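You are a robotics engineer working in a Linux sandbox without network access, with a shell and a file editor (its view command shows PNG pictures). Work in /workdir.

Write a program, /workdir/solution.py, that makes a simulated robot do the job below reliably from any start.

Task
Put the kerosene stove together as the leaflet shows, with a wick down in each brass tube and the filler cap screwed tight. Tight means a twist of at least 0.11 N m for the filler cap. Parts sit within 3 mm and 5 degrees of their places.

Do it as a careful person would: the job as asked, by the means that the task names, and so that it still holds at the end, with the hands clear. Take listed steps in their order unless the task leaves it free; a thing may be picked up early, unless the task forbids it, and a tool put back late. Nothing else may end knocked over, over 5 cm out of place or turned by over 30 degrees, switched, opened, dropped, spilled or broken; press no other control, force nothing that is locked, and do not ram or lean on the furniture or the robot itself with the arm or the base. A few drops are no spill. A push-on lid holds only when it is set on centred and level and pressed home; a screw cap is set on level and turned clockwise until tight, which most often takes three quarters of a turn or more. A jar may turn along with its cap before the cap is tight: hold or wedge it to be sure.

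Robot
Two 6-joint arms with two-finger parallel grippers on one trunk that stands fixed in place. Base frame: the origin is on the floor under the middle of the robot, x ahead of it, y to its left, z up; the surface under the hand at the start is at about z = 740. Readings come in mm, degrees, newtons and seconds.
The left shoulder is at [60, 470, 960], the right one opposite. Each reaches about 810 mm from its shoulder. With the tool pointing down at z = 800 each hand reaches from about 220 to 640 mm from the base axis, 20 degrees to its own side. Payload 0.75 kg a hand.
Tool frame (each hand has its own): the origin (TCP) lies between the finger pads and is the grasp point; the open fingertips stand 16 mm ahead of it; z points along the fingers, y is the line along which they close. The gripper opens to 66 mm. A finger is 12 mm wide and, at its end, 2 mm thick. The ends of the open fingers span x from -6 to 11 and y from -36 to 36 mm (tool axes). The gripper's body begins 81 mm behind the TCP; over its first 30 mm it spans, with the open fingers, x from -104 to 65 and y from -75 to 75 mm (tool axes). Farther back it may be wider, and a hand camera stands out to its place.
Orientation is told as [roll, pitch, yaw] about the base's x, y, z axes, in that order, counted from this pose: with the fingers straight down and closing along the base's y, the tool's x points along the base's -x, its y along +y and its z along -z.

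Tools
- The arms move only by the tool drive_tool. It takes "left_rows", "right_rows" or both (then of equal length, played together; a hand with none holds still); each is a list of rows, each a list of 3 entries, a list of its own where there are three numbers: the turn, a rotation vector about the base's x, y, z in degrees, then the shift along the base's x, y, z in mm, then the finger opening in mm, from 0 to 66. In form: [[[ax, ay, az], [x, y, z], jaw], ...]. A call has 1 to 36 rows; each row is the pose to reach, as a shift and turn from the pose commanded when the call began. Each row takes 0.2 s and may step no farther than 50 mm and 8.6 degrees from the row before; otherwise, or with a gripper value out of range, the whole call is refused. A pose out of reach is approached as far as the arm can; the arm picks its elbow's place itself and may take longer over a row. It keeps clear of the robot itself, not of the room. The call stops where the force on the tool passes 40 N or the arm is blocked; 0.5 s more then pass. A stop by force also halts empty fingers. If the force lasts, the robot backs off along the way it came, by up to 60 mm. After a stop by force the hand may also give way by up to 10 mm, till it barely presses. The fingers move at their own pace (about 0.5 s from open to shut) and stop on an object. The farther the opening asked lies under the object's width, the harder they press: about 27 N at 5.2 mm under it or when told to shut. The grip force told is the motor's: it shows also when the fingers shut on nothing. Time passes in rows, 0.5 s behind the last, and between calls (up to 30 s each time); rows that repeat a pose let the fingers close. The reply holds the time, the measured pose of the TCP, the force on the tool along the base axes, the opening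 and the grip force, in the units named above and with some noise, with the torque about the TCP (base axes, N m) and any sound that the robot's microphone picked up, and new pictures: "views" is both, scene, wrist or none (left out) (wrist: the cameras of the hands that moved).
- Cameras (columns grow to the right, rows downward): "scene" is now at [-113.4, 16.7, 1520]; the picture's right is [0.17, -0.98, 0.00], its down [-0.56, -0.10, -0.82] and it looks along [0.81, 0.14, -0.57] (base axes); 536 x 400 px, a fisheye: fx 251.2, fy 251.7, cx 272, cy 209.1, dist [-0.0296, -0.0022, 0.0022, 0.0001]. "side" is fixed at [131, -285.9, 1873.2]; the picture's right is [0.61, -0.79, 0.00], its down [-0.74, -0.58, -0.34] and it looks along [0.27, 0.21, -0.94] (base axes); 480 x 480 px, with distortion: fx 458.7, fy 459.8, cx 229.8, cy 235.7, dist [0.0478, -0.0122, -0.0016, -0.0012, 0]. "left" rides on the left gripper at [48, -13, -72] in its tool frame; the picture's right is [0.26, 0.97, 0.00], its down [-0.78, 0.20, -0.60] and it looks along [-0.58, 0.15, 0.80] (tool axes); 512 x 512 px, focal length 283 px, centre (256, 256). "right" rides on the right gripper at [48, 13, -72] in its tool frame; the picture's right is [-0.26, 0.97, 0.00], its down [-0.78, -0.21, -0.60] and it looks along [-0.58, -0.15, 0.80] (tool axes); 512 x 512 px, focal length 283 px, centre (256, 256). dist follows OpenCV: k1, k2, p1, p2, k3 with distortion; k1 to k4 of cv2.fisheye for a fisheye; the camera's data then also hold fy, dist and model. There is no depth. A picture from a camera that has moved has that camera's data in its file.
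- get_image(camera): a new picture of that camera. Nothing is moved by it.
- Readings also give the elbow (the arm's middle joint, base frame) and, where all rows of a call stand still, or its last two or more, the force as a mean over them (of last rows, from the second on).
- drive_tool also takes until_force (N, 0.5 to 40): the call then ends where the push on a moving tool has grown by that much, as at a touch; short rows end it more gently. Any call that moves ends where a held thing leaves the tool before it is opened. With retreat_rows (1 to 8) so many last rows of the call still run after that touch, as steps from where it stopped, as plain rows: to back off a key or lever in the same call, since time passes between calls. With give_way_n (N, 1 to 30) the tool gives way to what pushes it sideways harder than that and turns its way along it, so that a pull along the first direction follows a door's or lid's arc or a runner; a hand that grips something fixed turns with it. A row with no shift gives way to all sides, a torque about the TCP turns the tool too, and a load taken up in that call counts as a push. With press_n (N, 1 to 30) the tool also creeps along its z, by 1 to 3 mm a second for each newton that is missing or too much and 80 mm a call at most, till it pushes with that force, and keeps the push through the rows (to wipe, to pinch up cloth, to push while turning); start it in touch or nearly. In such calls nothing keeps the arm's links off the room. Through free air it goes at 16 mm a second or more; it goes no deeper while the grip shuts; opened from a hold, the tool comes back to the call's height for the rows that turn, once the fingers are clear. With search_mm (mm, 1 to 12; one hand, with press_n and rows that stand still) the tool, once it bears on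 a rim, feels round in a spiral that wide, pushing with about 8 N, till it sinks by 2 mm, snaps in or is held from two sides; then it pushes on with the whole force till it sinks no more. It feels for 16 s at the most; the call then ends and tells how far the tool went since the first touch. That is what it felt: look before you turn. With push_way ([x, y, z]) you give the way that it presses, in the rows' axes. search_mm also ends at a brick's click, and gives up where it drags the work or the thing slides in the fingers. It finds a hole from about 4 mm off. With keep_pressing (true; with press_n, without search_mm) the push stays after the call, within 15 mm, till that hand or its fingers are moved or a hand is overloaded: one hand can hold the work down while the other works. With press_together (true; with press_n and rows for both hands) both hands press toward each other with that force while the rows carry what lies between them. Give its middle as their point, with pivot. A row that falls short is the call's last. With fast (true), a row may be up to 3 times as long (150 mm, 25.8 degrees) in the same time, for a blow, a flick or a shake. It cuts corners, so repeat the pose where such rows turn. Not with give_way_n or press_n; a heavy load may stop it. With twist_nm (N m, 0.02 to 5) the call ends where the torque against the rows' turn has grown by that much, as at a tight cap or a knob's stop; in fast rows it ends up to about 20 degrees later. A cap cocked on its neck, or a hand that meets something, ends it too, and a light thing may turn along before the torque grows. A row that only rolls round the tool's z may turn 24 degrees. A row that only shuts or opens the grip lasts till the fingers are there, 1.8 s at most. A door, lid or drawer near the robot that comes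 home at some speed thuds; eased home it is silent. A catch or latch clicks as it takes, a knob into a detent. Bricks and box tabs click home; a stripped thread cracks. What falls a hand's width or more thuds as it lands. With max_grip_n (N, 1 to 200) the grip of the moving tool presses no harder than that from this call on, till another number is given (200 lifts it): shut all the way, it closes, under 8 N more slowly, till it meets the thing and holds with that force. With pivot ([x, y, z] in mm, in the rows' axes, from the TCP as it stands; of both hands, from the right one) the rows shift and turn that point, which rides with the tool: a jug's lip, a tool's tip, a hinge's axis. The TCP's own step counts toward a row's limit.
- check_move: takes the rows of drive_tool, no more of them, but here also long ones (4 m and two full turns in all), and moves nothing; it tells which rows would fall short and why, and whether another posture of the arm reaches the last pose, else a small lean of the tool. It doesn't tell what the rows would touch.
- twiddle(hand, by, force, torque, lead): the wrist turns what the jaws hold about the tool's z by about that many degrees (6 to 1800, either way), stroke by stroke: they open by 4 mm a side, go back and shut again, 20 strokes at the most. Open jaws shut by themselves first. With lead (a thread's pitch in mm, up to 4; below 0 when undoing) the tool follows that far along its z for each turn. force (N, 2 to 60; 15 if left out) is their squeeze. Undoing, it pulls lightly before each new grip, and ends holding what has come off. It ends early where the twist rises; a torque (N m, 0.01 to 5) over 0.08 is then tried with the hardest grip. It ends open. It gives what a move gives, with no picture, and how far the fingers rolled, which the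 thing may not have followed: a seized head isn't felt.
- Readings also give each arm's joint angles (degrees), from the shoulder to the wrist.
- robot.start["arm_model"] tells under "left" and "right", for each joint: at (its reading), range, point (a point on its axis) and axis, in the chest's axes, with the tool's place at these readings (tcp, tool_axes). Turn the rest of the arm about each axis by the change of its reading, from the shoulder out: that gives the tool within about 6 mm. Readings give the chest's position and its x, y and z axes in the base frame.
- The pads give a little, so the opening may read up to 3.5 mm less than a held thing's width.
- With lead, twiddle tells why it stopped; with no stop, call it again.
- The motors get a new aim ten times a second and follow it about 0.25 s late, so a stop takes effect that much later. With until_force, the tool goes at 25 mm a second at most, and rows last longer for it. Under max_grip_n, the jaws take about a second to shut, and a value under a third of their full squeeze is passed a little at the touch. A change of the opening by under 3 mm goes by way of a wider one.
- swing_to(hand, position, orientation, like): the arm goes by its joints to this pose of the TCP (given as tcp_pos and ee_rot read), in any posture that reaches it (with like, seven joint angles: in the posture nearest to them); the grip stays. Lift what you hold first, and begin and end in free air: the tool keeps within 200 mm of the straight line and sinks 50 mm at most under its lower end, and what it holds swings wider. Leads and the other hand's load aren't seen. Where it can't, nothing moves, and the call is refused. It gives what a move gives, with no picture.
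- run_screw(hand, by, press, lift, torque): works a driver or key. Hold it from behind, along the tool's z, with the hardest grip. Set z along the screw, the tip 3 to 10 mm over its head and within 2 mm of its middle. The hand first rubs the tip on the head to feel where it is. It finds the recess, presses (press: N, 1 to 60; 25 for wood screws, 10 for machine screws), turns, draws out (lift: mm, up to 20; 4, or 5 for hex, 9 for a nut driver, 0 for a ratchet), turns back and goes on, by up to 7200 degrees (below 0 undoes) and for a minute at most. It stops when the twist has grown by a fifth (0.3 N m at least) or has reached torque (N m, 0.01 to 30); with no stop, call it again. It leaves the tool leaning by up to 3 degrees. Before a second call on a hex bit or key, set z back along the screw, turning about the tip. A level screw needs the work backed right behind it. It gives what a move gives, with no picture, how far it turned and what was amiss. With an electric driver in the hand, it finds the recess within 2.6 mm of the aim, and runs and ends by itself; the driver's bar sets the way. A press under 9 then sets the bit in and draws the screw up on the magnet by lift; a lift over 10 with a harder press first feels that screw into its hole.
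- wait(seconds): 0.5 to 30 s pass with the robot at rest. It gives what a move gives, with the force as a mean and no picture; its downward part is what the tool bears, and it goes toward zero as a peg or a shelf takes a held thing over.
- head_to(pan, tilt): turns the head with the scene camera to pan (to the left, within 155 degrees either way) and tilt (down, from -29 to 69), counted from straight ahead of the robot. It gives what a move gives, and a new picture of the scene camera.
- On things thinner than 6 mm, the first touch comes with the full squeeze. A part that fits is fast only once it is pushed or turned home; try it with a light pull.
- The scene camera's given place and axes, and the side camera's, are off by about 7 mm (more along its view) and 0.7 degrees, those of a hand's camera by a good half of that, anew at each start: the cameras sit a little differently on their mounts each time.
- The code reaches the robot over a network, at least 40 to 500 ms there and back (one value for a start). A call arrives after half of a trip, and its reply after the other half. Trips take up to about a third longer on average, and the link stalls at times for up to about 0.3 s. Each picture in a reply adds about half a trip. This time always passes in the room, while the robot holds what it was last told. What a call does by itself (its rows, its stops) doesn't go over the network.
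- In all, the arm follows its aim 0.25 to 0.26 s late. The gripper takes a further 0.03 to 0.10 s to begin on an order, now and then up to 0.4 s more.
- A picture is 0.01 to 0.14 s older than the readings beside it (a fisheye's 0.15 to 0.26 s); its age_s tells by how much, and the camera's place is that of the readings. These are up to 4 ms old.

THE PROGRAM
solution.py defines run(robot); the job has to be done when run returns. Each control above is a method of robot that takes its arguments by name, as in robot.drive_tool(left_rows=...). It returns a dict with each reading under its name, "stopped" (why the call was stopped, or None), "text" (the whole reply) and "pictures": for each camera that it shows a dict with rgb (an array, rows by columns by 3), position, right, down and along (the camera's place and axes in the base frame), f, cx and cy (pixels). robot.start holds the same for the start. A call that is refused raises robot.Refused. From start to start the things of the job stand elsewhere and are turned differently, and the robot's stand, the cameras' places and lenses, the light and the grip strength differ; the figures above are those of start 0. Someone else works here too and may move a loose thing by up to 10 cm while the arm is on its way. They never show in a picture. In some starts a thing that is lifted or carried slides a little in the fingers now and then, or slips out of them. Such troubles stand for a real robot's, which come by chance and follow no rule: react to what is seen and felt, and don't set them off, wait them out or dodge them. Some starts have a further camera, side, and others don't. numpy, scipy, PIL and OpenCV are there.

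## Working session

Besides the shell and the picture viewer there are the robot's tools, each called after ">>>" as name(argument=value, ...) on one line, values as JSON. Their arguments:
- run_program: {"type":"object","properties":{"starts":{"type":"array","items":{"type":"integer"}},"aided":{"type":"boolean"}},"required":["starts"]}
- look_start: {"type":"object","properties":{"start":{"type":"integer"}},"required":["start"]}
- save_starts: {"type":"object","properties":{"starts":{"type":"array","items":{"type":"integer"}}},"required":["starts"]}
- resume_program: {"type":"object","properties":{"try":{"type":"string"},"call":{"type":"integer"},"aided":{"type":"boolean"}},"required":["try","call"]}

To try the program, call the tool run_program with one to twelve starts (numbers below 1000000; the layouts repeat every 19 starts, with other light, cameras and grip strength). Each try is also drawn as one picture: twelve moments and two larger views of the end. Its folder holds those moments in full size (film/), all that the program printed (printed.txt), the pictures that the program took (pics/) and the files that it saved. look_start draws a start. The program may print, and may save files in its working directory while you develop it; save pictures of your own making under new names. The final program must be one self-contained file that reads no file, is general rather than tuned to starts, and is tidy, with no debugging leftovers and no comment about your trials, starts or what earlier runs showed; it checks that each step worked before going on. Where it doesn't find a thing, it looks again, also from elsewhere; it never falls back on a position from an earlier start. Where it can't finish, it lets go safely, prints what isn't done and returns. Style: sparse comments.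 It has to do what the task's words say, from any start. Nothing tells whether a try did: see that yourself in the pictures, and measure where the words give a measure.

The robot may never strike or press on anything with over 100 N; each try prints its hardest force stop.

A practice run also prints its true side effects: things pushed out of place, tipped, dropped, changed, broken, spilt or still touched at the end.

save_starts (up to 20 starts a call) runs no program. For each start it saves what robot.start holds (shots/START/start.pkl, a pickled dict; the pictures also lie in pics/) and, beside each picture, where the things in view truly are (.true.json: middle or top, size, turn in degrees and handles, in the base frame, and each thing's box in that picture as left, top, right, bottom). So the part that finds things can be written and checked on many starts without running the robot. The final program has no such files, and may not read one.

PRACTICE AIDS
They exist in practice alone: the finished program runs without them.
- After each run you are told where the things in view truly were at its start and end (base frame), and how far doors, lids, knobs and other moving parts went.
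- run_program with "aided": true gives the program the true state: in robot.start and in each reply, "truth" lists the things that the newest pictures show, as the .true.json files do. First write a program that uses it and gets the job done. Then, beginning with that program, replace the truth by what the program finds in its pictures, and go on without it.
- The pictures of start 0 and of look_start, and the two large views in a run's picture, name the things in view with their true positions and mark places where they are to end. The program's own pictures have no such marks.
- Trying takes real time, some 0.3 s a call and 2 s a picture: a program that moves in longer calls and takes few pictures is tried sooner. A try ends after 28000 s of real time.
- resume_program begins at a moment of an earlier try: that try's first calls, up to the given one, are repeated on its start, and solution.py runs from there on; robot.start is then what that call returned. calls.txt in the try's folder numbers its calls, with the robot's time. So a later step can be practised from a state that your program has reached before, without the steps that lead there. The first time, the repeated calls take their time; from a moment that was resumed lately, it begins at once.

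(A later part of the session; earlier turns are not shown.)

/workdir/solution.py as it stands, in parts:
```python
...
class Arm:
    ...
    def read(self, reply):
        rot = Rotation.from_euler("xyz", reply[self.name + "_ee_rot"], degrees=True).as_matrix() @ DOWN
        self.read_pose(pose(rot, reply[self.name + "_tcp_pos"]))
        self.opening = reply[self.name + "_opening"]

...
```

```bash
cd /workdir && sed -n 950,1400p solution.py
```

```text
class Trouble(Exception):
    """A step did not work."""


class Lost(Trouble):
    """A search of the whole table was in vain."""


def load_balls(frame, shape):
    points = [(x, y, 0) + polar(r, angle, z) for x, y, r, low, high, _ in shape.body
              for z in (low, high) for angle in range(0, 360, 20 if r > 20 else 90)]
    return np.pad(apply(frame, points), ((0, 0), (0, 1)))


def raised(frame, height):
    return shift(z=max(height - frame[2, 3], 0)) @ frame


def clearance(frame, balls, solids):
    return gap(np.c_[apply(frame, balls[:, :3]), balls[:, 3]], solids)


def room_for(thing, frame, solids):
    """How far a thing standing at this pose would be from the solids."""
    balls = np.array([(x, y, 20, r) for x, y, r, _, _, _ in thing.shape.body])
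    return clearance(frame, balls, solids) if len(solids) else math.inf


class Motion(World):
    def __init__(self, robot):
        super().__init__(robot)
        self.bounds, self.edge, self.corner = {}, 0.0, None
        self.tried = collections.Counter()  # grips and viewpoints used since the last success; they cost more

    def bodies(self, *ignored):
        return [body for thing in self.present() if thing not in ignored and thing.carrier not in (*self.arms, *ignored)
                for body in move_solids(thing.pose(), thing.shape.body)]

    def neighbours(self, thing):
        """What a thing on the table keeps clear of; a loose part's middle stays where the table is sure to be."""
        near, right = self.corner - (25 if thing is self.tank else max(body[2] for body in thing.shape.body))
        brinks = [solid(place, 9000, 0, 2000) for place in ((near - 9000, 0), (400, right - 9000))]
        return [*self.bounds.values(), *brinks, *self.bodies(thing)]

    def obstacles(self, *ignored, floor=-6, crowd=()):
        return np.array([solid(MIDDLE, 3000, 0, TABLE + floor), *self.bounds.values(), *self.bodies(*ignored), *crowd])

    def route(self, arm, goal):
        """The lowest way to a pose that is clear: up, across by the joints, and down. Empty if there is none."""
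        crowd = self.other(arm).columns(self.other(arm).q)
        balls, start, solids = hand_balls(arm.side, arm.opening), arm.tool(), self.obstacles(crowd=crowd)
        if arm.held:
            balls = np.vstack([balls, load_balls(arm.held.local(), arm.held.shape)])
        high = solids if norm((goal - start)[:2, 3]) < 80 else self.obstacles(floor=CLUTTER, crowd=crowd)

        def room(path, among=solids):
            return min(clearance(arm.tool(q), balls, among) for q in path)

        ends, options = min(room([arm.q, arm.joints(goal)]), 8), []
        for height in np.arange(max(start[2, 3], goal[2, 3]), 1200, 20):
            up, down = arm.straight(raised(start, height)), arm.straight(goal, raised(goal, height))
            over = arm.joints(raised(goal, height))
            across = list(np.linspace(up[-1], over, int(np.abs(over - up[-1]).max() / 3) + 2))
            options.append((min(room(across, high) - 20, room(up + down) - ends + 2), up + [over] + down))
            if options[-1][0] >= 0:
                break
        spare, path = max(options, key=first)
        return path if spare > -12 else []

    @staticmethod
    def move(arm, path, *how):
        stopped = arm.follow(path, *how) if path else "no clear way"
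        if stopped:
            raise Trouble("the %s arm was stopped: %s" % (arm.name, stopped))

    def travel(self, arm, goal):
        self.park(self.other(arm))
        self.move(arm, self.route(arm, goal))

    def park(self, arm):
        if arm.tool()[1, 3] * arm.side > -490 or arm.tool()[2, 3] < 1050:
            self.move(arm, self.route(arm, pointing((330, -arm.side * 520, 1080), 0, 10)))

    def vantage(self, arm, target, distance, swings, tilts=(0, 12, 24, 36), crowd=()):
        """A pose in reach from which the hand's camera sees a place from that far, or as near as can be."""
        solids, balls = self.obstacles(floor=CLUTTER, crowd=crowd), hand_balls(arm.side, 66)
        for swing, farther, tilt in itertools.product(swings, range(0, 600, 25), tilts):
            tool = pointing((0, 0, 0), bearing(target - arm.shoulder) + swing, tilt)
            sight = tool @ camera_mount(arm.side)
            tool[:3, 3] = target - apply(sight, unit(np.array([0, -0.25, 1])) * (distance + farther))
            if arm.strain(tool) < 0.8 and clearance(tool, balls, solids) > 30:
                return tool
        raise Trouble("the %s arm cannot look there" % arm.name)

    def watch(self, holder, goal):
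        """Brings the free hand to where it sees the held thing from the side as the holder goes down to a pose."""
        arm, thing, options = self.other(holder), holder.held, []
        frame, crowd = goal @ thing.local(), holder.columns(holder.q) + holder.columns(holder.joints(goal))
        focus, bodies = frame[:3, 3] + (0, 0, thing.shape.height / 2 + 15), self.bodies()
        for swing, tilt in itertools.product(range(-45, 46, 15), (35, 20)):
            with contextlib.suppress(Trouble):
                tool = self.vantage(arm, focus, 210 + thing.shape.height / 2, [swing], [tilt], crowd)
                eye = (tool @ arm.camera())[:3, 3]
                rows, shown = thing.shape.outline(apply(inv(frame), eye))
                shade = np.mean([hidden(apply(shift(z=up) @ frame, rows[shown, :3]), eye, bodies) for up in (0, 20)])
                abreast = abs(unit((focus - eye)[:2]) @ goal[:2, 1])
                cost = norm(focus - eye) / 100 + 4 * shade - 3 * abreast - tilt / 60 + self.tried[arm, swing]
                options.append((cost, swing, tool))
        arm.jaw = 66
        for _, swing, tool in sorted(options, key=first):
            path = self.route(arm, tool)
            if path:
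                self.tried[arm, swing] += 1
                return self.move(arm, path)


# ---------------------------------------------------------------- finding things

WORK_AREA = (220, 740), (-565, 605)


class Search(Motion):
    def sweep(self, view, thing, rest):
        """Poses on the table at which a picture may show a thing in this rest, the likeliest first."""
        camera, peaks, fits = view.camera(self.belief.x), [], []
        thing.put(None, rest)
        back, tile, period = inv(camera), (camera[2, 3] - TABLE) / 6, 180 if thing.lying else thing.period
        guess, thing.known = self.guess(view, thing), False
        guess.spread = thing.leeway(0, 0, tile / 2, 0)
        for x, y in itertools.product(*(np.arange(low + tile / 2, high, tile) for low, high in WORK_AREA)):
            if view.picture.open_at(view.picture.project(apply(back, [(x, y, TABLE)])))[0]:
                for angle in range(0, period or 1, 20):
                    guess.frame = back @ shift(x, y, TABLE) @ spin(angle) @ rest
                    peaks += guess.scan(2.5 if thing.period else 1.5, 1.15, 1, points=80)
        spread, others = thing.leeway(0.1, 8, 8, 1), self.bodies(thing)
        for _, peak in sorted(peaks, key=first, reverse=True):
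            if len(fits) < 16 and room_for(thing, camera @ peak, others) > -(25 if thing.handled else 12):
                fits.append(Fit(view.picture, guess.shape, peak, spread, True, guess.screens).refine((3, 2, 2)))
        fits.sort(key=lambda fit: -fit.support / max(fit.count, 0.45 * len(guess.shape.rows)))
        frames = [camera @ fit.frame for fit in fits if fit.score > 0.2]
        return [frame for i, frame in enumerate(frames) if all(norm((frame - f)[:2, 3]) > 30 for f in frames[:i])]

    def recognize(self, view, thing, frame):
        """Tries a thing in all its turns near a pose, and keeps it if it shows; its last heading breaks a tie."""
        def guess_at(angle):
            thing.stand(shift(*frame[:3, 3]) @ spin(angle), 14, 8)
            return self.guess(view, thing)

        def facing(fit):
            return bearing((view.camera(self.belief.x) @ fit.frame)[:3, 0])

        def rank(fit):
            return fit.merit() - (0 if thing.heading is None else abs(wrap(facing(fit) - thing.heading)) / 12)

        guesses = [guess_at(bearing(frame[:3, 0]) + angle) for angle in range(0, thing.period or 1, 30)]
        best = max(map(best_fit, guesses), key=Fit.merit)
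        if thing.period:
            best = max((best.turned(angle).refine([5]) for angle in range(0, thing.period, 5)), key=Fit.merit)
            best = max(best.refine(), best_fit(guess_at(facing(best))), key=Fit.merit)
            best = max((best.turned(angle).refine((2, 2)) for angle in range(0, 360, thing.period)), key=rank)
        fit = guess_at(facing(best))
        fit.frame = best.frame
        thing.known = fit.refine((3, 2, 2)).count > 0.15 * len(fit.shape.rows) and self.accept(view, thing, fit, 0.35)
        return thing.known

    def make_out(self, thing, place):
        """Tries the ways in which a fallen thing may lie or lean near a place, in pictures from two sides."""
        views = [self.lookout(place, 170 + thing.shape.height, swing) for swing in (-35, 35)]
        upright, side, inverted = thing.shape.rests()
        rests = [(spin(angle), 0) for angle in range(0, thing.period or 1, 15)]
        if thing is self.cap:
            rests.append((inverted, 0))
        if thing is not self.support:
            rests += [(spin(angle) @ side, 0) for angle in range(0, 180 if thing in self.wicks else 360, 20)]
        if thing is self.support:
            rests += [(shift(z=8) @ rest, 5) for rest, _ in rests]
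        elif thing in (self.narrow, self.wide, self.shield):
            rests += [(spin(angle) @ shift(-10, 0, 13) @ pose(turn(1, 15)), 5) for angle in range(0, 360, 45)]
        trials = []
        for rest, loose in rests:
            thing.put(None, shift(place[0], place[1], TABLE) @ rest)
            trials.append((thing.offset, thing.leeway(1 + loose, 8, 12, 0.5 + loose), views, loose))
        fits = self.weigh(thing, trials)
        least = 0.6 if thing in self.wicks else 0.42
        twin = any(norm(thing.place - wick.place) < 8 for wick in self.wicks if wick.known and wick is not thing)
        thing.known = not twin and sum(fit.support for fit in fits) > least * max(sum(fit.count for fit in fits), 40)
        return thing.known

    def lookout(self, place, distance, swing=0.0, arm=None):
        """A picture of a place, by the nearer of the empty hands unless one is named."""
        arm = arm or min(self.arms, key=lambda arm: norm(place - arm.shoulder) + 1000 * (arm.held is not None))
        arm.jaw = arm.jaw if arm.held else 66
        self.travel(arm, self.vantage(arm, place, distance, (swing, swing / 2, 0)))
        return self.view(arm)

    def overview(self):
        for arm in self.arms:
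            self.park(arm)
        return View(self.robot.head_to(pan=0, tilt=48)["pictures"]["scene"], error=self.head_error)

    def find(self, thing, overview=None):
        """Takes a close look at each place that the head's camera, and then a hand's, suggests."""
        thing.known = False
        spots = [np.array([x, y, TABLE]) for y in (0, -250, 250, -480, 480) for x in (380, 580)]
        for spot, swing in zip([None] + spots, itertools.cycle((0, 35, -35))):
            view = (overview or self.overview()) if spot is None else self.lookout(spot, 420)
            sweeps = [self.sweep(view, thing, rest)[:3] for rest in thing.shape.rests()[:1 + thing.handled]]
            places = []
            for frame in itertools.chain(*itertools.zip_longest(*sweeps[::-1 if thing in self.wicks else 1])):
                if frame is not None and all(norm(thing.middle(frame) - place) > 20 for place in places):
                    places.append(thing.middle(frame))
                    if thing.handled:
                        self.make_out(thing, places[-1])
                    else:
                        self.recognize(self.lookout(places[-1], 220 + thing.shape.height / 2, swing), thing, frame)
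                    if thing.known:
                        return self.fence()
        raise Lost("the %s is nowhere to be seen" % thing.name)

    def fence(self):
        """Keeps the hands off the leaflet behind the tank and off whatever stands beyond the stove's parts."""
        if self.tank.known:
            self.bounds.setdefault("leaflet", solid(self.tank.place + (500, 0, 0), 300, 0, TABLE + 270))
        if all(thing.known for thing in self.things[:7]):
            self.edge = max(self.edge, *(thing.place[1] + 85 for thing in self.things[:7]))
            self.bounds["beyond"] = solid((400, self.edge + 3000), 3000, 0, TABLE + CLUTTER)

    def look(self, arm, *needed):
        """Checks the things that the hand is to work on, and those that stand near it."""
        view, tool = self.view(arm), arm.tool()[:3, 3]
        for thing in self.present():
            if thing not in needed and thing.carrier is None and norm((thing.place - tool)[:2]) < 250:
                if len(self.guess(view, thing).visible()) > 0.45 * len(thing.shape.rows):
                    self.track(view, thing, 0.25)
        for thing in needed:
            self.track(view, thing, 0.3)
        return view

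    def track(self, view, thing, least):
        thing.nudge(0.1)
        if self.match(view, thing, least) is False:
            thing.nudge(5)
            self.belief.fade(view.arm.wander, 0, 2.5 * np.array(Arm.WANDER))
            if not self.match(view, thing, least + 0.05):
                thing.known = False
                raise Trouble("the %s is not where it was" % thing.name)

    def calibrate(self, arm):
        """Learns the errors of an arm and its camera from several views of the table."""
        views = []
        for distance, swing in ((330, 0), (280, 35), (280, -35), (240, 0)):
            views.append(self.lookout(self.tank.place + (0, 0, 90), distance, swing, arm))
            if len(views) == 3:
                self.calibrate_mount(views)
            for thing in self.present():
                if thing.carrier is None and thing is not self.tank:
                    if len(self.guess(views[-1], thing).visible()) > 40:
                        self.match(views[-1], thing, 0.5)
            if not self.match(views[-1], self.tank):
                self.find(self.tank)

    def survey(self):
        """Finds the parts and calibrates the arms. The table is sure to reach only as far as the parts do."""
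        for arm in self.arms:
            self.move(arm, [arm.joints(pointing((*arm.tool()[:2, 3], 1060), 0, 10))])
        overview = self.overview()
        for thing in self.things[:7]:
            if not thing.known:
                self.find(thing, overview)
        for arm in self.arms:
            self.calibrate(arm)
        self.corner = np.min([(x - r, y - r) for x, y, r, _, _, _ in self.bodies()], 0)
        return True


# ---------------------------------------------------------------- which hand, and how

EASY, POSSIBLE = 0.9, 1.15
CAP_LOOSE, CAP_HOME, CAP_TURN = 65.0, 59.0, 1080.0

# grips, slants: tool poses in the part's frame, for when it stands and for when it lies.
# jaws: the openings to go round it, while holding it, and to let it go.
# fall, entry, rise: the heights over a seat at which it is let go, leaves its guide, and clears all else.
Handling = collections.namedtuple("Handling", "grips slants jaws seats fall entry rise")
Choice = collections.namedtuple("Choice", "cost arm grip angle")
NO_CHOICE = Choice(math.inf, None, None, 0)


def cheapest(choices):
    return min([NO_CHOICE, *choices], key=lambda choice: choice.cost)


def grasp(point, tilt):
    return pointing(point, 0, tilt) @ shift(*-PAD)


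def axis_grips(height, tilts):
    return [grasp((0, 0, height), tilt) for tilt in tilts]


def wall_grips(radius, height, tilts):
    return [grasp((0, side * radius, height), tilt) @ shift(x=-tilt / 20) for tilt in tilts for side in (1, -1)]


def fin_grips():
    return [spin(fin - 90 * side) @ grasp((0, side * 60, 9.2 + tilt / 12), tilt) @ shift(x=-tilt / 12)
            for tilt in (0, 12, 25) for side in (1, -1) for fin in (30, 90)]


def towed(frame, post, step):
    """Where the tank slides to when one post is drawn a short way."""
    lever = frame[:3, :3] @ post
    swing = np.cross(lever, step) / (107 ** 2 + lever @ lever)
    return shift(*step - np.cross(swing, lever)) @ frame @ spin(math.degrees(swing[2]))


class Planner(Search):
    def __init__(self, robot):
        super().__init__(robot)
        self.limit = EASY
        burner, tilts, slants = [shift(z=92)], (0, 15, 25, 35), (-50, -40, 50)
        wick = Handling(axis_grips(48, (*tilts, 45)), [grip @ shift(-1.5, 0, -4.5) for grip in axis_grips(48, slants)],
                        (24, 8.3, 20), [shift(*tube[:2], 72) for tube in TUBES], 18, 32, 58)
        self.handling = {
            self.cap: Handling(axis_grips(11, (0, 10, 20, 30)), axis_grips(10, slants) + axis_grips(5, (140, -138)),
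                               (44, 28.5, 40), [shift(*NECK[:2], CAP_LOOSE)], -2, 7, 45),
            self.narrow: Handling(axis_grips(69, tilts), axis_grips(69, slants), (66, 54.6, 64), burner, -1, 11, 48),
            self.wide: Handling(wall_grips(47, 69, tilts), wall_grips(47, 69, slants), (18, 2.4, 10),
                                burner, -1, 11, 90),
            self.shield: Handling(wall_grips(61.8, 85, tilts), wall_grips(61.8, 85, slants), (18, 2.4, 10),
                                  burner, -1, 11, 115),
            self.support: Handling(fin_grips(), [], (52, 35.6, 46), [shift(z=190)], 2, 12, 35),
            **{thing: wick for thing in self.wicks}}

    def effort(self, arm, tool, balls, rise, solids, limit=None):
        """How hard it is for a hand to come straight down to a pose; infinite where it should not try."""
        limit = limit or self.limit
        if norm(apply(tool, (0, 0, -HAND)) - arm.shoulder) > REACH + 25:
            return math.inf
        strain = max(arm.strain(tool), arm.strain(shift(z=rise) @ tool))
        if strain > limit:
            return math.inf
        squeeze = max(0, 12 - min(clearance(shift(z=h) @ tool, balls, solids) for h in (0, rise / 3, rise))) / 10
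        twist = abs(wrap(bearing(-tool[:3, 0]) - bearing(tool[:3, 3] - arm.shoulder)))
        tilt = 180 - lean(tool)
        return strain ** 2 + squeeze ** 2 + twist / 1000 + tilt / 120 if squeeze < limit else math.inf

    def best_turn(self, arm, thing, frame, grip, opening, rise, solids, limit=None, step=10):
        """The best turn of a grip about the thing's axis."""
        balls, extra = hand_balls(arm.side, opening), 0.3 * self.tried[arm, grip.tobytes()]
        return cheapest(Choice(self.effort(arm, frame @ spin(angle) @ grip, balls, rise, solids, limit) + extra,
                               arm, grip, angle) for angle in range(0, 360, thing.period or step))

    def turn_at(self, arm, thing, seat, grip, solids, limit=None):
        way = self.handling[thing]
        frame = shift(z=way.fall) @ seat
        return self.best_turn(arm, thing, frame, grip, way.jaws[2], way.rise - way.fall, solids, limit)

    def ways_to_take(self, thing, frame):
        """The best turn for each hand and grip, for a thing standing at this pose."""
        way, solids = self.handling[thing], self.obstacles(thing)
        return [self.best_turn(arm, thing, frame, grip, way.jaws[0], 45, solids)
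                for arm in self.arms for grip in way.grips]

    def ways_to_seat(self, thing, seat):
        frame, solids = self.tank.pose() @ seat, self.obstacles(thing)
        return [self.turn_at(arm, thing, frame, grip, solids)
                for arm in self.arms for grip in self.handling[thing].grips]

    @staticmethod
    def both(takes, puts):
        """The best of the ways to take a thing that also serve to put it down."""
        return cheapest(take._replace(cost=take.cost + put.cost) for take, put in zip(takes, puts))

    def pair(self, things, seats):
        """The next thing and its seat, with the ways to take and to seat it; the hardest seat goes first."""
        takes = [self.ways_to_take(thing, thing.pose()) for thing in things]
        puts = [self.ways_to_seat(things[0], seat) for seat in seats]
        costs = np.array([[min(self.both(take, put).cost, 9 + min(cheapest(take).cost, 9) + min(cheapest(put).cost, 9))
                           for put in puts] for take in takes])
        i, k = min(zip(*linear_sum_assignment(costs)),
                   key=lambda at: costs[at] if costs[at] >= 9 else -cheapest(puts[at[1]]).cost)
        return things[i], seats[k], takes[i], puts[k]

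    def way_to_right(self, thing, seats):
        """How to take a lying thing so that a quarter turn of the hand rights it, and which end then is its top."""
        way, solids, options = self.handling[thing], self.obstacles(thing), []
        ends = thing.shape.rests()[::2] if thing in self.wicks else [np.eye(4)]
        for arm, grip in itertools.product(self.arms, way.slants):
            onward = min(self.turn_at(arm, thing, self.tank.pose() @ seat, grip, solids).cost for seat in seats)
            for end in ends:
                choice = self.best_turn(arm, thing, thing.pose() @ end, grip, way.jaws[0], 45, solids, POSSIBLE,
                                        10 if lean(thing.pose()) > 135 else 180)
                if grip[2, 2] < 0 or lean(thing.pose()) > 135:
                    options.append((choice._replace(cost=choice.cost + min(onward, 3)), end))
        return min(options, key=lambda option: option[0].cost, default=(NO_CHOICE, None))

    def stopover(self, thing, arrival, puts):
        """A free spot on the table where a thing can change hands or grip, and the way to bring it there."""
        others = self.neighbours(thing)
        spots = [shift(x, y, TABLE) for x in range(295, 570, 15) for y in range(-360, 361, 15)]
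        rooms = [room_for(thing, spot, others) for spot in spots]
        ranks = [max(norm(spot[:3, 3] - arm.shoulder) for arm in self.arms) - 3 * min(room, 60)
                 for spot, room in zip(spots, rooms)]
        best, tried = (NO_CHOICE, None), []
        for i in np.argsort(ranks):
            if rooms[i] > 12 and len(tried) < 8 and all(norm(spots[i] - spot) > 45 for spot in tried):
                tried.append(spots[i])
                there = self.ways_to_take(thing, spots[i])
                way_in = arrival(spots[i], there)
                onward = (self.both(there, puts) if puts else cheapest(there)).cost
                way_in = way_in._replace(cost=way_in.cost + onward + 5 / min(rooms[i], 50))
                best = min(best, (way_in, spots[i]), key=lambda option: option[0].cost)
        return best

    def strokes(self):
        """How to turn the cap: a choice whose angle begins a stroke, and the stroke's length."""
        best, solids = (NO_CHOICE, 0), self.obstacles(self.cap)
        frame = self.tank.pose() @ shift(*NECK[:2], 61)
        for arm, grip in itertools.product(self.arms, self.handling[self.cap].grips):
            balls = hand_balls(arm.side, 40)
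            costs = [self.effort(arm, frame @ spin(angle) @ grip, balls, 20, solids) for angle in range(0, 360, 10)]
            for start, steps in itertools.product(range(36), range(2, 7)):
                cost = max(costs[start - k] for k in range(steps + 1)) + 7 / steps + (steps < 4)
                if cost < best[0].cost:
                    best = Choice(cost, arm, grip, 10 * start), 10 * steps
        return best

    def way_to_draw(self, post, move):
        """The best way to hold a post of the tank while it is drawn by that much."""
        tank, solids, around = self.tank.pose(), self.obstacles(), self.obstacles(self.tank)
        beside, choices = solids[np.hypot(*(solids[:, :2] - apply(tank, post)[:2]).T) > 1], []
        for arm, tilt, angle in itertools.product(self.arms, (0, 15), range(0, 360, 15)):
            grip, balls = shift(*post) @ spin(angle) @ grasp((0, 0, 178), tilt), hand_balls(arm.side, 40)
            at_start = self.effort(arm, tank @ grip, balls, 40, beside)
            at_end = self.effort(arm, shift(*move) @ tank @ grip, balls, 40, around)
            choices.append(Choice(at_start + at_end, arm, grip, 0))
        return cheapest(choices)

    def haul(self, seat, teams):
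        """How to draw the tank by a post so that a seat comes nearer to a team of arms: a choice, post and shift."""
        tank, others = self.tank.pose(), self.neighbours(self.tank)
        least = min(room_for(self.tank, tank, others) - 1, 10)

        def draws(start):
            for post, heading in itertools.product(POSTS, range(0, 360, 20)):
                end = towed(start, post, polar(15, heading))
                for length in range(30, 130, 15):
                    end = towed(end, post, polar(15, heading))
                    if room_for(self.tank, end, others) < least:
```

```bash
cd /workdir && sed -n 1400,1775p solution.py
```

```text
                    if room_for(self.tank, end, others) < least:
                        break
                    yield end, post, polar(length, heading)

        def remoteness(frame, arms):
            return min(norm((frame @ seat)[:2, 3] - arm.shoulder[:2]) for arm in arms)

        def gain(end, arms, more):
            if more:
                return max((gain(last, arms, False) - 0.1 * norm(move) for last, _, move in draws(end)), default=0)
            return min(remoteness(tank, arms) - remoteness(end, arms), 70)

        for more, team in itertools.product((False, True), teams):
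            options = [(gain(end, team, more) - 0.1 * norm(move), post, move) for end, post, move in draws(tank)]
            for _, post, move in sorted((option for option in options if option[0] > 15), key=first, reverse=True):
                choice = self.way_to_draw(post, move)
                if choice.arm:
                    return choice, post, move
        return None


# ---------------------------------------------------------------- the steps

OVER_TANK = TABLE + 235
TWIST, FIRM_TWIST = 0.15, 0.3


class Steps(Planner):
    def __init__(self, robot):
        super().__init__(robot)
        self.seated, self.turned = {}, 0.0

    def reach_down(self, arm, goal, opening, guide, slant=(0, 0)):
        """Brings the open fingers down to goal(), correcting by what the camera shows of the guide on the way."""
        def above(height):
            return shift(*height * np.array([*slant, 1])) @ goal()

        arm.jaw = opening
        self.travel(arm, raised(above(60), OVER_TANK))
        self.look(arm, guide)
        self.travel(arm, above(28))
        self.look(arm, guide)
        arm.settle(above(20), 0.8)
        self.move(arm, arm.straight(goal()), 10)
        self.look(arm, guide)
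        arm.settle(goal(), 0.8, 3)

    def holds(self, arm, thing):
        return arm.opening > 0.8 and abs(arm.opening - self.handling[thing].jaws[1]) < 4

    def gauge(self, arm, *guides):
        """Finds how the held thing sits in the fingers; a slide has to explain both hands' pictures better."""
        thing = arm.held
        if not self.holds(arm, thing):
            raise Trouble("the %s has slipped" % thing.name)
        views = [self.look(hand, *guides) for hand in (self.other(arm), arm)]
        for view, guide in itertools.product(views, guides):
            self.guess(view, guide).claim()
        thing.doubt(thing.sliding(1))
        fits = self.weigh(thing, [(thing.offset, thing.sliding(slide), order, slide / 2)
                                  for slide, order in ((0, views), (8, views), (8, views[::-1]))])
        if sum(fit.count for fit in fits) > 32 and max(map(Fit.merit, fits)) < 1:
            raise Trouble("the %s does not sit in the fingers as it should" % thing.name)

    def take(self, thing, choice):
        arm, grip = choice.arm, spin(choice.angle) @ choice.grip
        self.tried[arm, choice.grip.tobytes()] += 1
        self.reach_down(arm, lambda: thing.pose() @ grip, self.handling[thing].jaws[0], thing.carrier or thing,
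                        thing.pose()[:2, 2])
        arm.set_jaw(0)
        thing.handled, thing.socket = True, (thing.carrier, thing.offset) if thing.carrier else None
        if not self.holds(arm, thing):
            thing.known = False
            raise Trouble("the fingers missed the %s" % thing.name)
        if thing.carrier:
            thing.carrier.nudge(1)
        gripped = inv(arm.tool()) @ thing.pose()
        centred = shift(y=-apply(gripped @ grip, PAD)[1]) @ gripped
        thing.put(arm, centred, (0.8, 0.8, 0.8 * (thing.period > 0), 0.6, 0.6, 1))
        arm.held = thing
        self.move(arm, arm.straight(shift(z=45) @ arm.tool()), 15)
        if not self.holds(arm, thing):
            raise Trouble("the %s has slipped" % thing.name)

    def lower(self, arm, target, way, *guides):
        """Sets the held thing down at target(), measuring it against its goal on the way."""
        thing, inward = arm.held, unit((arm.shoulder - target()[:3, 3])[:2]) * len(guides)

        def goal(height, nearer=0.0):
            return shift(*nearer * inward, height) @ target() @ inv(thing.local())

        def miss():
            return thing.place - target()[:3, 3]

        self.travel(arm, goal(max(way.rise, (OVER_TANK - 15 - target()[2, 3]) * len(guides))))
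        if guides:
            self.look(arm, *guides)
            self.move(arm, arm.straight(goal(way.rise)), 20)
        self.watch(arm, goal(way.fall))
        self.gauge(arm, *guides)
        if math.isinf(self.effort(arm, goal(way.fall), hand_balls(arm.side, way.jaws[2]), 20, self.obstacles(), 1.17)):
            raise Trouble("the %s has turned in the fingers" % thing.name)
        arm.settle(goal(way.rise), 2, 2)
        self.move(arm, arm.straight(goal(way.entry + 8)), 20)
        arm.settle(goal(way.entry + 8), 1, 3)
        self.gauge(arm, *guides)
        # Pushing down bends the arm outward, so only a miss toward the shoulder slides into the opening.
        arm.settle(goal(way.entry + 7, 1), 0.5)
        self.move(arm, arm.straight(goal(max(way.entry - 3, 3), 1)), 5, True)
        for nearer in (1, 2.5, 4)[:1 + 2 * len(guides)]:
            self.move(arm, arm.straight(goal(way.fall, nearer)), 5, True)
            if miss()[2] < max(way.entry - 7, 1.8):
                break
        for guide in guides:
            guide.nudge(0.5)
        if thing is self.cap and guides and miss()[2] < 4.5:
            return  # the thread may have caught it, and lifting it again would tip the tank
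        self.gauge(arm, *guides)
        if miss()[2] > max(way.entry - 4.5, 4) or norm(miss()[:2]) > 6 or lean(inv(target()) @ thing.pose()) > 5:
            raise Trouble("the %s does not go down into its place" % thing.name)

    def let_go(self, arm, opening):
        arm.set_jaw(opening)
        arm.held = None
        self.move(arm, arm.straight(shift(z=40) @ arm.tool()), 15)

    def set_aside(self, arm, spot):
        thing = arm.held
        try:
            self.lower(arm, lambda: spot, self.handling[thing]._replace(fall=-2, entry=0, rise=35))
        except Trouble:
            if not self.holds(arm, thing):
                raise
            self.travel(arm, shift(z=20) @ spot @ inv(thing.local()))
            arm.follow(arm.straight(spot @ inv(thing.local())), 5, True)
        thing.put(None, spot)
        thing.nudge(3)
        self.let_go(arm, self.handling[thing].jaws[2])

    def set_in(self, arm, seat, angle):
        thing, way = arm.held, self.handling[arm.held]
        thing.socket = self.tank, seat
        self.lower(arm, lambda: self.tank.pose() @ seat @ spin(angle), way, self.tank)
        thing.put(self.tank, seat)
        self.let_go(arm, way.jaws[2])
        self.check_seat(thing, self.tank, seat, self.other(arm))

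    def check_seat(self, thing, base, seat, arm=None):
        """Makes sure that a thing sits in a seat, with more pictures from elsewhere if the first leaves a doubt."""
        self.seated.pop(thing, None)
        for swing in (None, 0, 40, -40)[arm is None:]:
            thing.put(base, seat)
            view = self.view(arm) if swing is None else self.lookout(thing.middle(base.pose() @ seat), 200, swing)
            self.track(view, base, 0.3)
            thing.doubt(play(4, 4, 3 * (thing.period > 0), 2, 2, 4))
            thing.known = bool(self.match(view, thing, 0.5))
            miss = inv(seat) @ thing.local()
            if thing.known and abs(miss[2, 3] + 1) < 4 and norm(miss[:2, 3]) < 3.5 and lean(miss) < 4:
                thing.put(base, seat)
                if base is self.tank:
                    self.seated[thing], self.limit = seat, EASY
                    self.tried.clear()
                return
        thing.socket = None
        raise Trouble("the %s does not sit in its place" % thing.name)

    def tow(self, seat, *teams):
        """Draws the tank nearer by one of its posts, if there is room for that."""
        plan = self.haul(seat, teams)
        if plan:
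            (_, arm, grip, _), post, move = plan
            self.reach_down(arm, lambda: self.tank.pose() @ grip, 40, self.tank)
            arm.set_jaw(0)
            if abs(arm.opening - 14.5) > 4:
                raise Trouble("the fingers missed the post")
            frame, start = self.tank.pose(), arm.tool()
            self.tank.known = False
            self.move(arm, arm.straight(shift(*move) @ start), 5, True)
            lag = np.clip(move - (arm.tool() - start)[:3, 3], -15, 15) * (1, 1, 0)
            self.move(arm, arm.straight(shift(*move + lag) @ start), 5, True)
            self.move(arm, [arm.q], 5, True)
            for _ in range(10):
                frame = towed(frame, post, (arm.tool() - start)[:3, 3] * (0.1, 0.1, 0))
            self.let_go(arm, 40)
            self.tank.stand(frame, 8)
            if not self.recognize(self.lookout(frame[:3, 3] + (0, 0, 90), 300), self.tank, frame):
                raise Trouble("the tank is not where it was drawn to")
        return bool(plan)

    def screw(self, choice, length):
        """Turns the cap stroke by stroke until it stops the hand, takes a firmer stroke and stops the hand again."""
        arm, stops = choice.arm, 0

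        def tool(angle, press=0.0):
            return self.cap_frame() @ shift(z=-press) @ spin(choice.angle - angle) @ choice.grip

        self.reach_down(arm, lambda: tool(0), 40, self.tank)
        for stroke in itertools.count(1):
            arm.set_jaw(0)
            if not self.holds(arm, self.cap):
                self.cap.known, self.cap.socket = False, (self.tank, self.cap.offset)
                raise Trouble("the fingers missed the filler cap")
            before = arm.tool()
            stopped = arm.follow([arm.joints(tool(angle, 1.5)) for angle in range(5, length + 1, 5)], 40, True,
                                 twist_nm=FIRM_TWIST if stops == 1 else TWIST)
            angle = max(wrap(bearing(before[:3, 1]) - bearing(arm.tool()[:3, 1])), 0)
            self.turned += angle
            self.tank.nudge(0.7)
            self.cap.offset = inv(self.tank.pose()) @ self.cap_frame()
            if stopped and "torque" not in stopped:
                raise Trouble("the %s arm was stopped: %s" % (arm.name, stopped))
            arm.set_jaw(40)
            stops = stops + 1 if stopped or stops == 1 else 0
            tight = stops >= (3 if self.turned > CAP_TURN - 30 else 6)  # an early stop may be the joints' friction
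            if tight or self.turned > 2.3 * CAP_TURN:
                break
            self.move(arm, [arm.joints(tool(back)) for back in np.linspace(angle, 0, 5)[1:]], 40)
            if stroke % 3 == 0 or stops:
                self.look(arm, self.tank)
            arm.settle(tool(0), 0.8, 2)
        self.let_go(arm, 40)
        self.check_seat(self.cap, self.tank, shift(*NECK[:2], CAP_HOME), arm)
        if not tight:
            raise Trouble("the filler cap does not get tight")

    def cap_frame(self):
        return self.tank.pose() @ shift(*NECK[:2], np.interp(self.turned, (0, CAP_TURN), (CAP_LOOSE, CAP_HOME)))


# ---------------------------------------------------------------- the job

class Job(Steps):
    def __init__(self, robot):
        super().__init__(robot)
        self.tight = False

    def advance(self, things):
        """One move toward having these things on the tank; true when they all are."""
        waiting = [thing for thing in things if thing not in self.seated]
        if not waiting:
            return True
        taken = [self.seated[thing] for thing in things if thing in self.seated]
        seats = [seat for seat in self.handling[waiting[0]].seats if all(norm(seat - other) > 1 for other in taken)]
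        holder = next((arm for arm in self.arms if arm.held), None)
        if holder:
            self.unload(holder, seats)
            return False
        for thing in waiting:
            if thing.lying:
                self.set_right(thing, seats)
                return False
        thing, seat, takes, puts = self.pair([thing for thing in waiting if thing.handled] or waiting, seats)
        direct, taker = self.both(takes, puts), cheapest(takes).arm
        if direct.arm:
            self.take(thing, direct)
            self.unload(direct.arm, [seat])
        elif not taker:
            raise self.out_of_reach(thing.carrier or thing)
        elif not (thing in self.wicks and self.tow(seat, [taker]) or self.relay(thing, takes, puts)
                  or self.tow(seat, [taker], [taker] if cheapest(puts).arm else self.arms)):
            raise self.out_of_reach(self.tank)
        return False

    def out_of_reach(self, thing):
        """Has a thing looked for anew, and lets the arms stretch farther for it."""
        thing.known, self.limit = False, POSSIBLE
        return Trouble("the %s is out of reach" % thing.name)

    def relay(self, thing, takes, puts):
        """Stands a thing where a hand that reaches its seat can take it over, if there is such a spot."""
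        if not cheapest(puts).arm:
            return False
        choice, spot = self.stopover(thing, lambda _, there: self.both(takes, there), puts)
        if choice.arm:
            self.take(thing, choice)
            self.unload(choice.arm, [], spot)
        return bool(choice.arm)

    def set_right(self, thing, seats):
        choice, end = self.way_to_right(thing, seats)
        if not choice.arm:
            raise self.out_of_reach(thing)
        thing.put(None, thing.local() @ end)
        thing.doubt(thing.leeway(0.5, 2, 2, 0.3))
        self.take(thing, choice)
        self.unload(choice.arm, seats if thing in self.wicks else [])

    def unload(self, arm, seats, spot=None):
        """Puts the held thing into the best of the seats, or else on the table: on its side if held from below."""
        thing, grip, solids = arm.held, inv(arm.held.local()), self.obstacles()
        rest = np.eye(4) if grip[2, 2] < 0 else thing.shape.rests()[1] @ spin(-bearing(grip[:3, 2]))

        def on_table(frame, _=None):
            return self.best_turn(arm, thing, frame, rest @ grip, self.handling[thing].jaws[2], 45, solids, POSSIBLE)

        choice, seat = min(((self.turn_at(arm, thing, self.tank.pose() @ seat, grip, solids, POSSIBLE), seat)
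                            for seat in seats), key=lambda option: option[0].cost, default=(NO_CHOICE, None))
        if choice.arm:
            return self.set_in(arm, seat, choice.angle)
        if spot is None or not on_table(spot).arm:
            _, spot = self.stopover(thing, on_table, None)
        if spot is None:
            raise Trouble("there is no room to put the %s down" % thing.name)
        self.set_aside(arm, spot @ spin(on_table(spot).angle) @ rest)

    def tighten(self):
        if self.advance([self.cap]) and not self.tight:
            choice, length = self.strokes()
            if length >= 40 or not self.tow(shift(*NECK), self.arms):
                if not choice.arm:
                    raise self.out_of_reach(self.tank)
                self.screw(choice, length)
                self.tight = True
        return self.tight

    def recover(self):
        """Lifts the hands straight up and finds again what has moved."""
        for arm in self.arms:
            if arm.held and not self.holds(arm, arm.held):
                arm.held.known, arm.held = False, None
            if arm.held:
                arm.held.doubt(arm.held.sliding(4))
            if not arm.held and arm.jaw == 0:
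                arm.set_jaw(min(arm.opening + 12, 66))
            if arm.tool()[2, 3] < OVER_TANK + 60:
                arm.follow(arm.straight(raised(arm.tool(), OVER_TANK + 80)), 15)
        for thing in self.things:
            if not thing.known and thing.socket:
                self.check_seat(thing, *thing.socket)
            if not thing.known:
                self.find(thing)

    def persist(self, step):
        """Repeats a step until it reports that it is done, and recovers from troubles on the way."""
        troubles, shaken = collections.Counter(), False
        for _ in range(60):
            try:
                if shaken:
                    self.recover()
                shaken = False
                if step():
                    return
            except (Trouble, self.robot.Refused) as trouble:
                print("Trouble:", trouble)
                shaken = True
                troubles[len(self.seated)] += 5 if isinstance(trouble, Lost) else 1
                if troubles[len(self.seated)] > 9:
                    break
        raise Trouble("no way to go on")

    def withdraw(self):
        """Puts down what is still held and takes the hands away."""
        for arm in sorted(self.arms, key=lambda arm: not arm.held):
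            with contextlib.suppress(Trouble, self.robot.Refused):
                if arm.held:
                    self.unload(arm, [])
            with contextlib.suppress(Trouble, self.robot.Refused):
                if arm.jaw == 0:
                    self.let_go(arm, min(arm.opening + 12, 66))
                self.park(arm)

    def work(self):
        steps = [("find the parts", self.survey), ("screw the filler cap tight", self.tighten)]
        steps += [("put in the " + name, functools.partial(self.advance, things)) for name, things in (
            ("wicks", self.wicks), ("narrow sleeve", [self.narrow]), ("wide sleeve", [self.wide]),
            ("heat shield", [self.shield]), ("pan support", [self.support]))]
        with contextlib.suppress(Trouble):
            while steps:
                self.persist(steps[0][1])
                steps.pop(0)
        self.withdraw()
        print("Not done: " + "; ".join(name for name, _ in steps) if steps else "The stove is put together.")


def run(robot):
    Job(robot).work()
```

```bash
cd /workdir && cat dev/mk.py && ls src && tail -c 200 src/e_*.py | cat -A | tail -3; grep -n -B2 "^# ------" solution.py | grep -v "^--$" | awk -F'[-:]' '{print}' | grep -v "^[0-9]*-$" 
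```

```text
# python3 dev/mk.py [extra files...]: solution.py = src/* + extras (dev wrappers)
import sys,glob
s=''.join(open(f).read() for f in sorted(glob.glob('/workdir/src/[a-z]_*.py')))
for f in sys.argv[1:]: s+='\n\n'+open(f).read()
open('/workdir/solution.py','w').write(s.rstrip()+'\n')
a_geom.py
b_edges.py
c_shapes.py
d_hand.py
e_filter.py
f_arm.py
g_world.py
h_motion.py
i_search.py
j_plan.py
k_steps.py
l_job.py
        self.x, self.cov = x, (cov + cov.T) / 2$
$
$
21:# ---------------------------------------------------------------- poses
91:# ---------------------------------------------------------------- arm kinematics
140:# ---------------------------------------------------------------- edge models
240:# ---------------------------------------------------------------- pictures
422:# ---------------------------------------------------------------- the stove's parts
496-        rows += [line(a, b, 5, DARK, polar(1, angle + 90)), line(c, d, 5, DARK, polar(1, angle - 90))]
497-    return Shape(rows, eyes + [solid(MIDDLE, 78.6, 0, 4.7, 67.5)], eyes + [solid(MIDDLE, 79, 0, 22)])
498:# ---------------------------------------------------------------- the hand
568:# ---------------------------------------------------------------- what is known
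620:# ---------------------------------------------------------------- an arm
778:# ---------------------------------------------------------------- things and how they are seen
946:# ---------------------------------------------------------------- moving among the things
1067:# ---------------------------------------------------------------- finding things
1226:# ---------------------------------------------------------------- which hand, and how
1421:# ---------------------------------------------------------------- the steps
1629:# ---------------------------------------------------------------- the job
```

```bash
cd /workdir && printf '\n\n' >> src/c_shapes.py && python3 dev/mk.py && python3 -m py_compile solution.py && sed -n 494,503p solution.py && python3 - <<'E'
import ast,re
s=open('solution.py').read()
t=ast.parse(s)
names=[n.name for n in ast.walk(t) if isinstance(n,(ast.FunctionDef,ast.ClassDef))]
for n in set(names):
    if len(re.findall(r'\b'+n+r'\b',s))<2: print('unused',n)
for n in t.body:
    if isinstance(n,ast.Assign):
        for x in ast.walk(n.targets[0]):
            if isinstance(x,ast.Name) and len(re.findall(r'\b'+x.id+r'\b',s))<2: print('unused const',x.id)
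E
cp solution.py tmp/final_035.py; md5sum solution.py
```

```text
    for angle in range(30, 360, 60):
        a, b, c, d = apply(spin(angle), [(42, -1.7, 22), (76.8, -1.7, 22), (76.8, 1.7, 22), (42, 1.7, 22)])
        rows += [line(a, b, 5, DARK, polar(1, angle + 90)), line(c, d, 5, DARK, polar(1, angle - 90))]
    return Shape(rows, eyes + [solid(MIDDLE, 78.6, 0, 4.7, 67.5)], eyes + [solid(MIDDLE, 79, 0, 22)])


# ---------------------------------------------------------------- the hand

PAD = np.array([3.5, 0, 7.0])

unused run
a53866d59c6e267bf613ad7635aeab0c  solution.py
```

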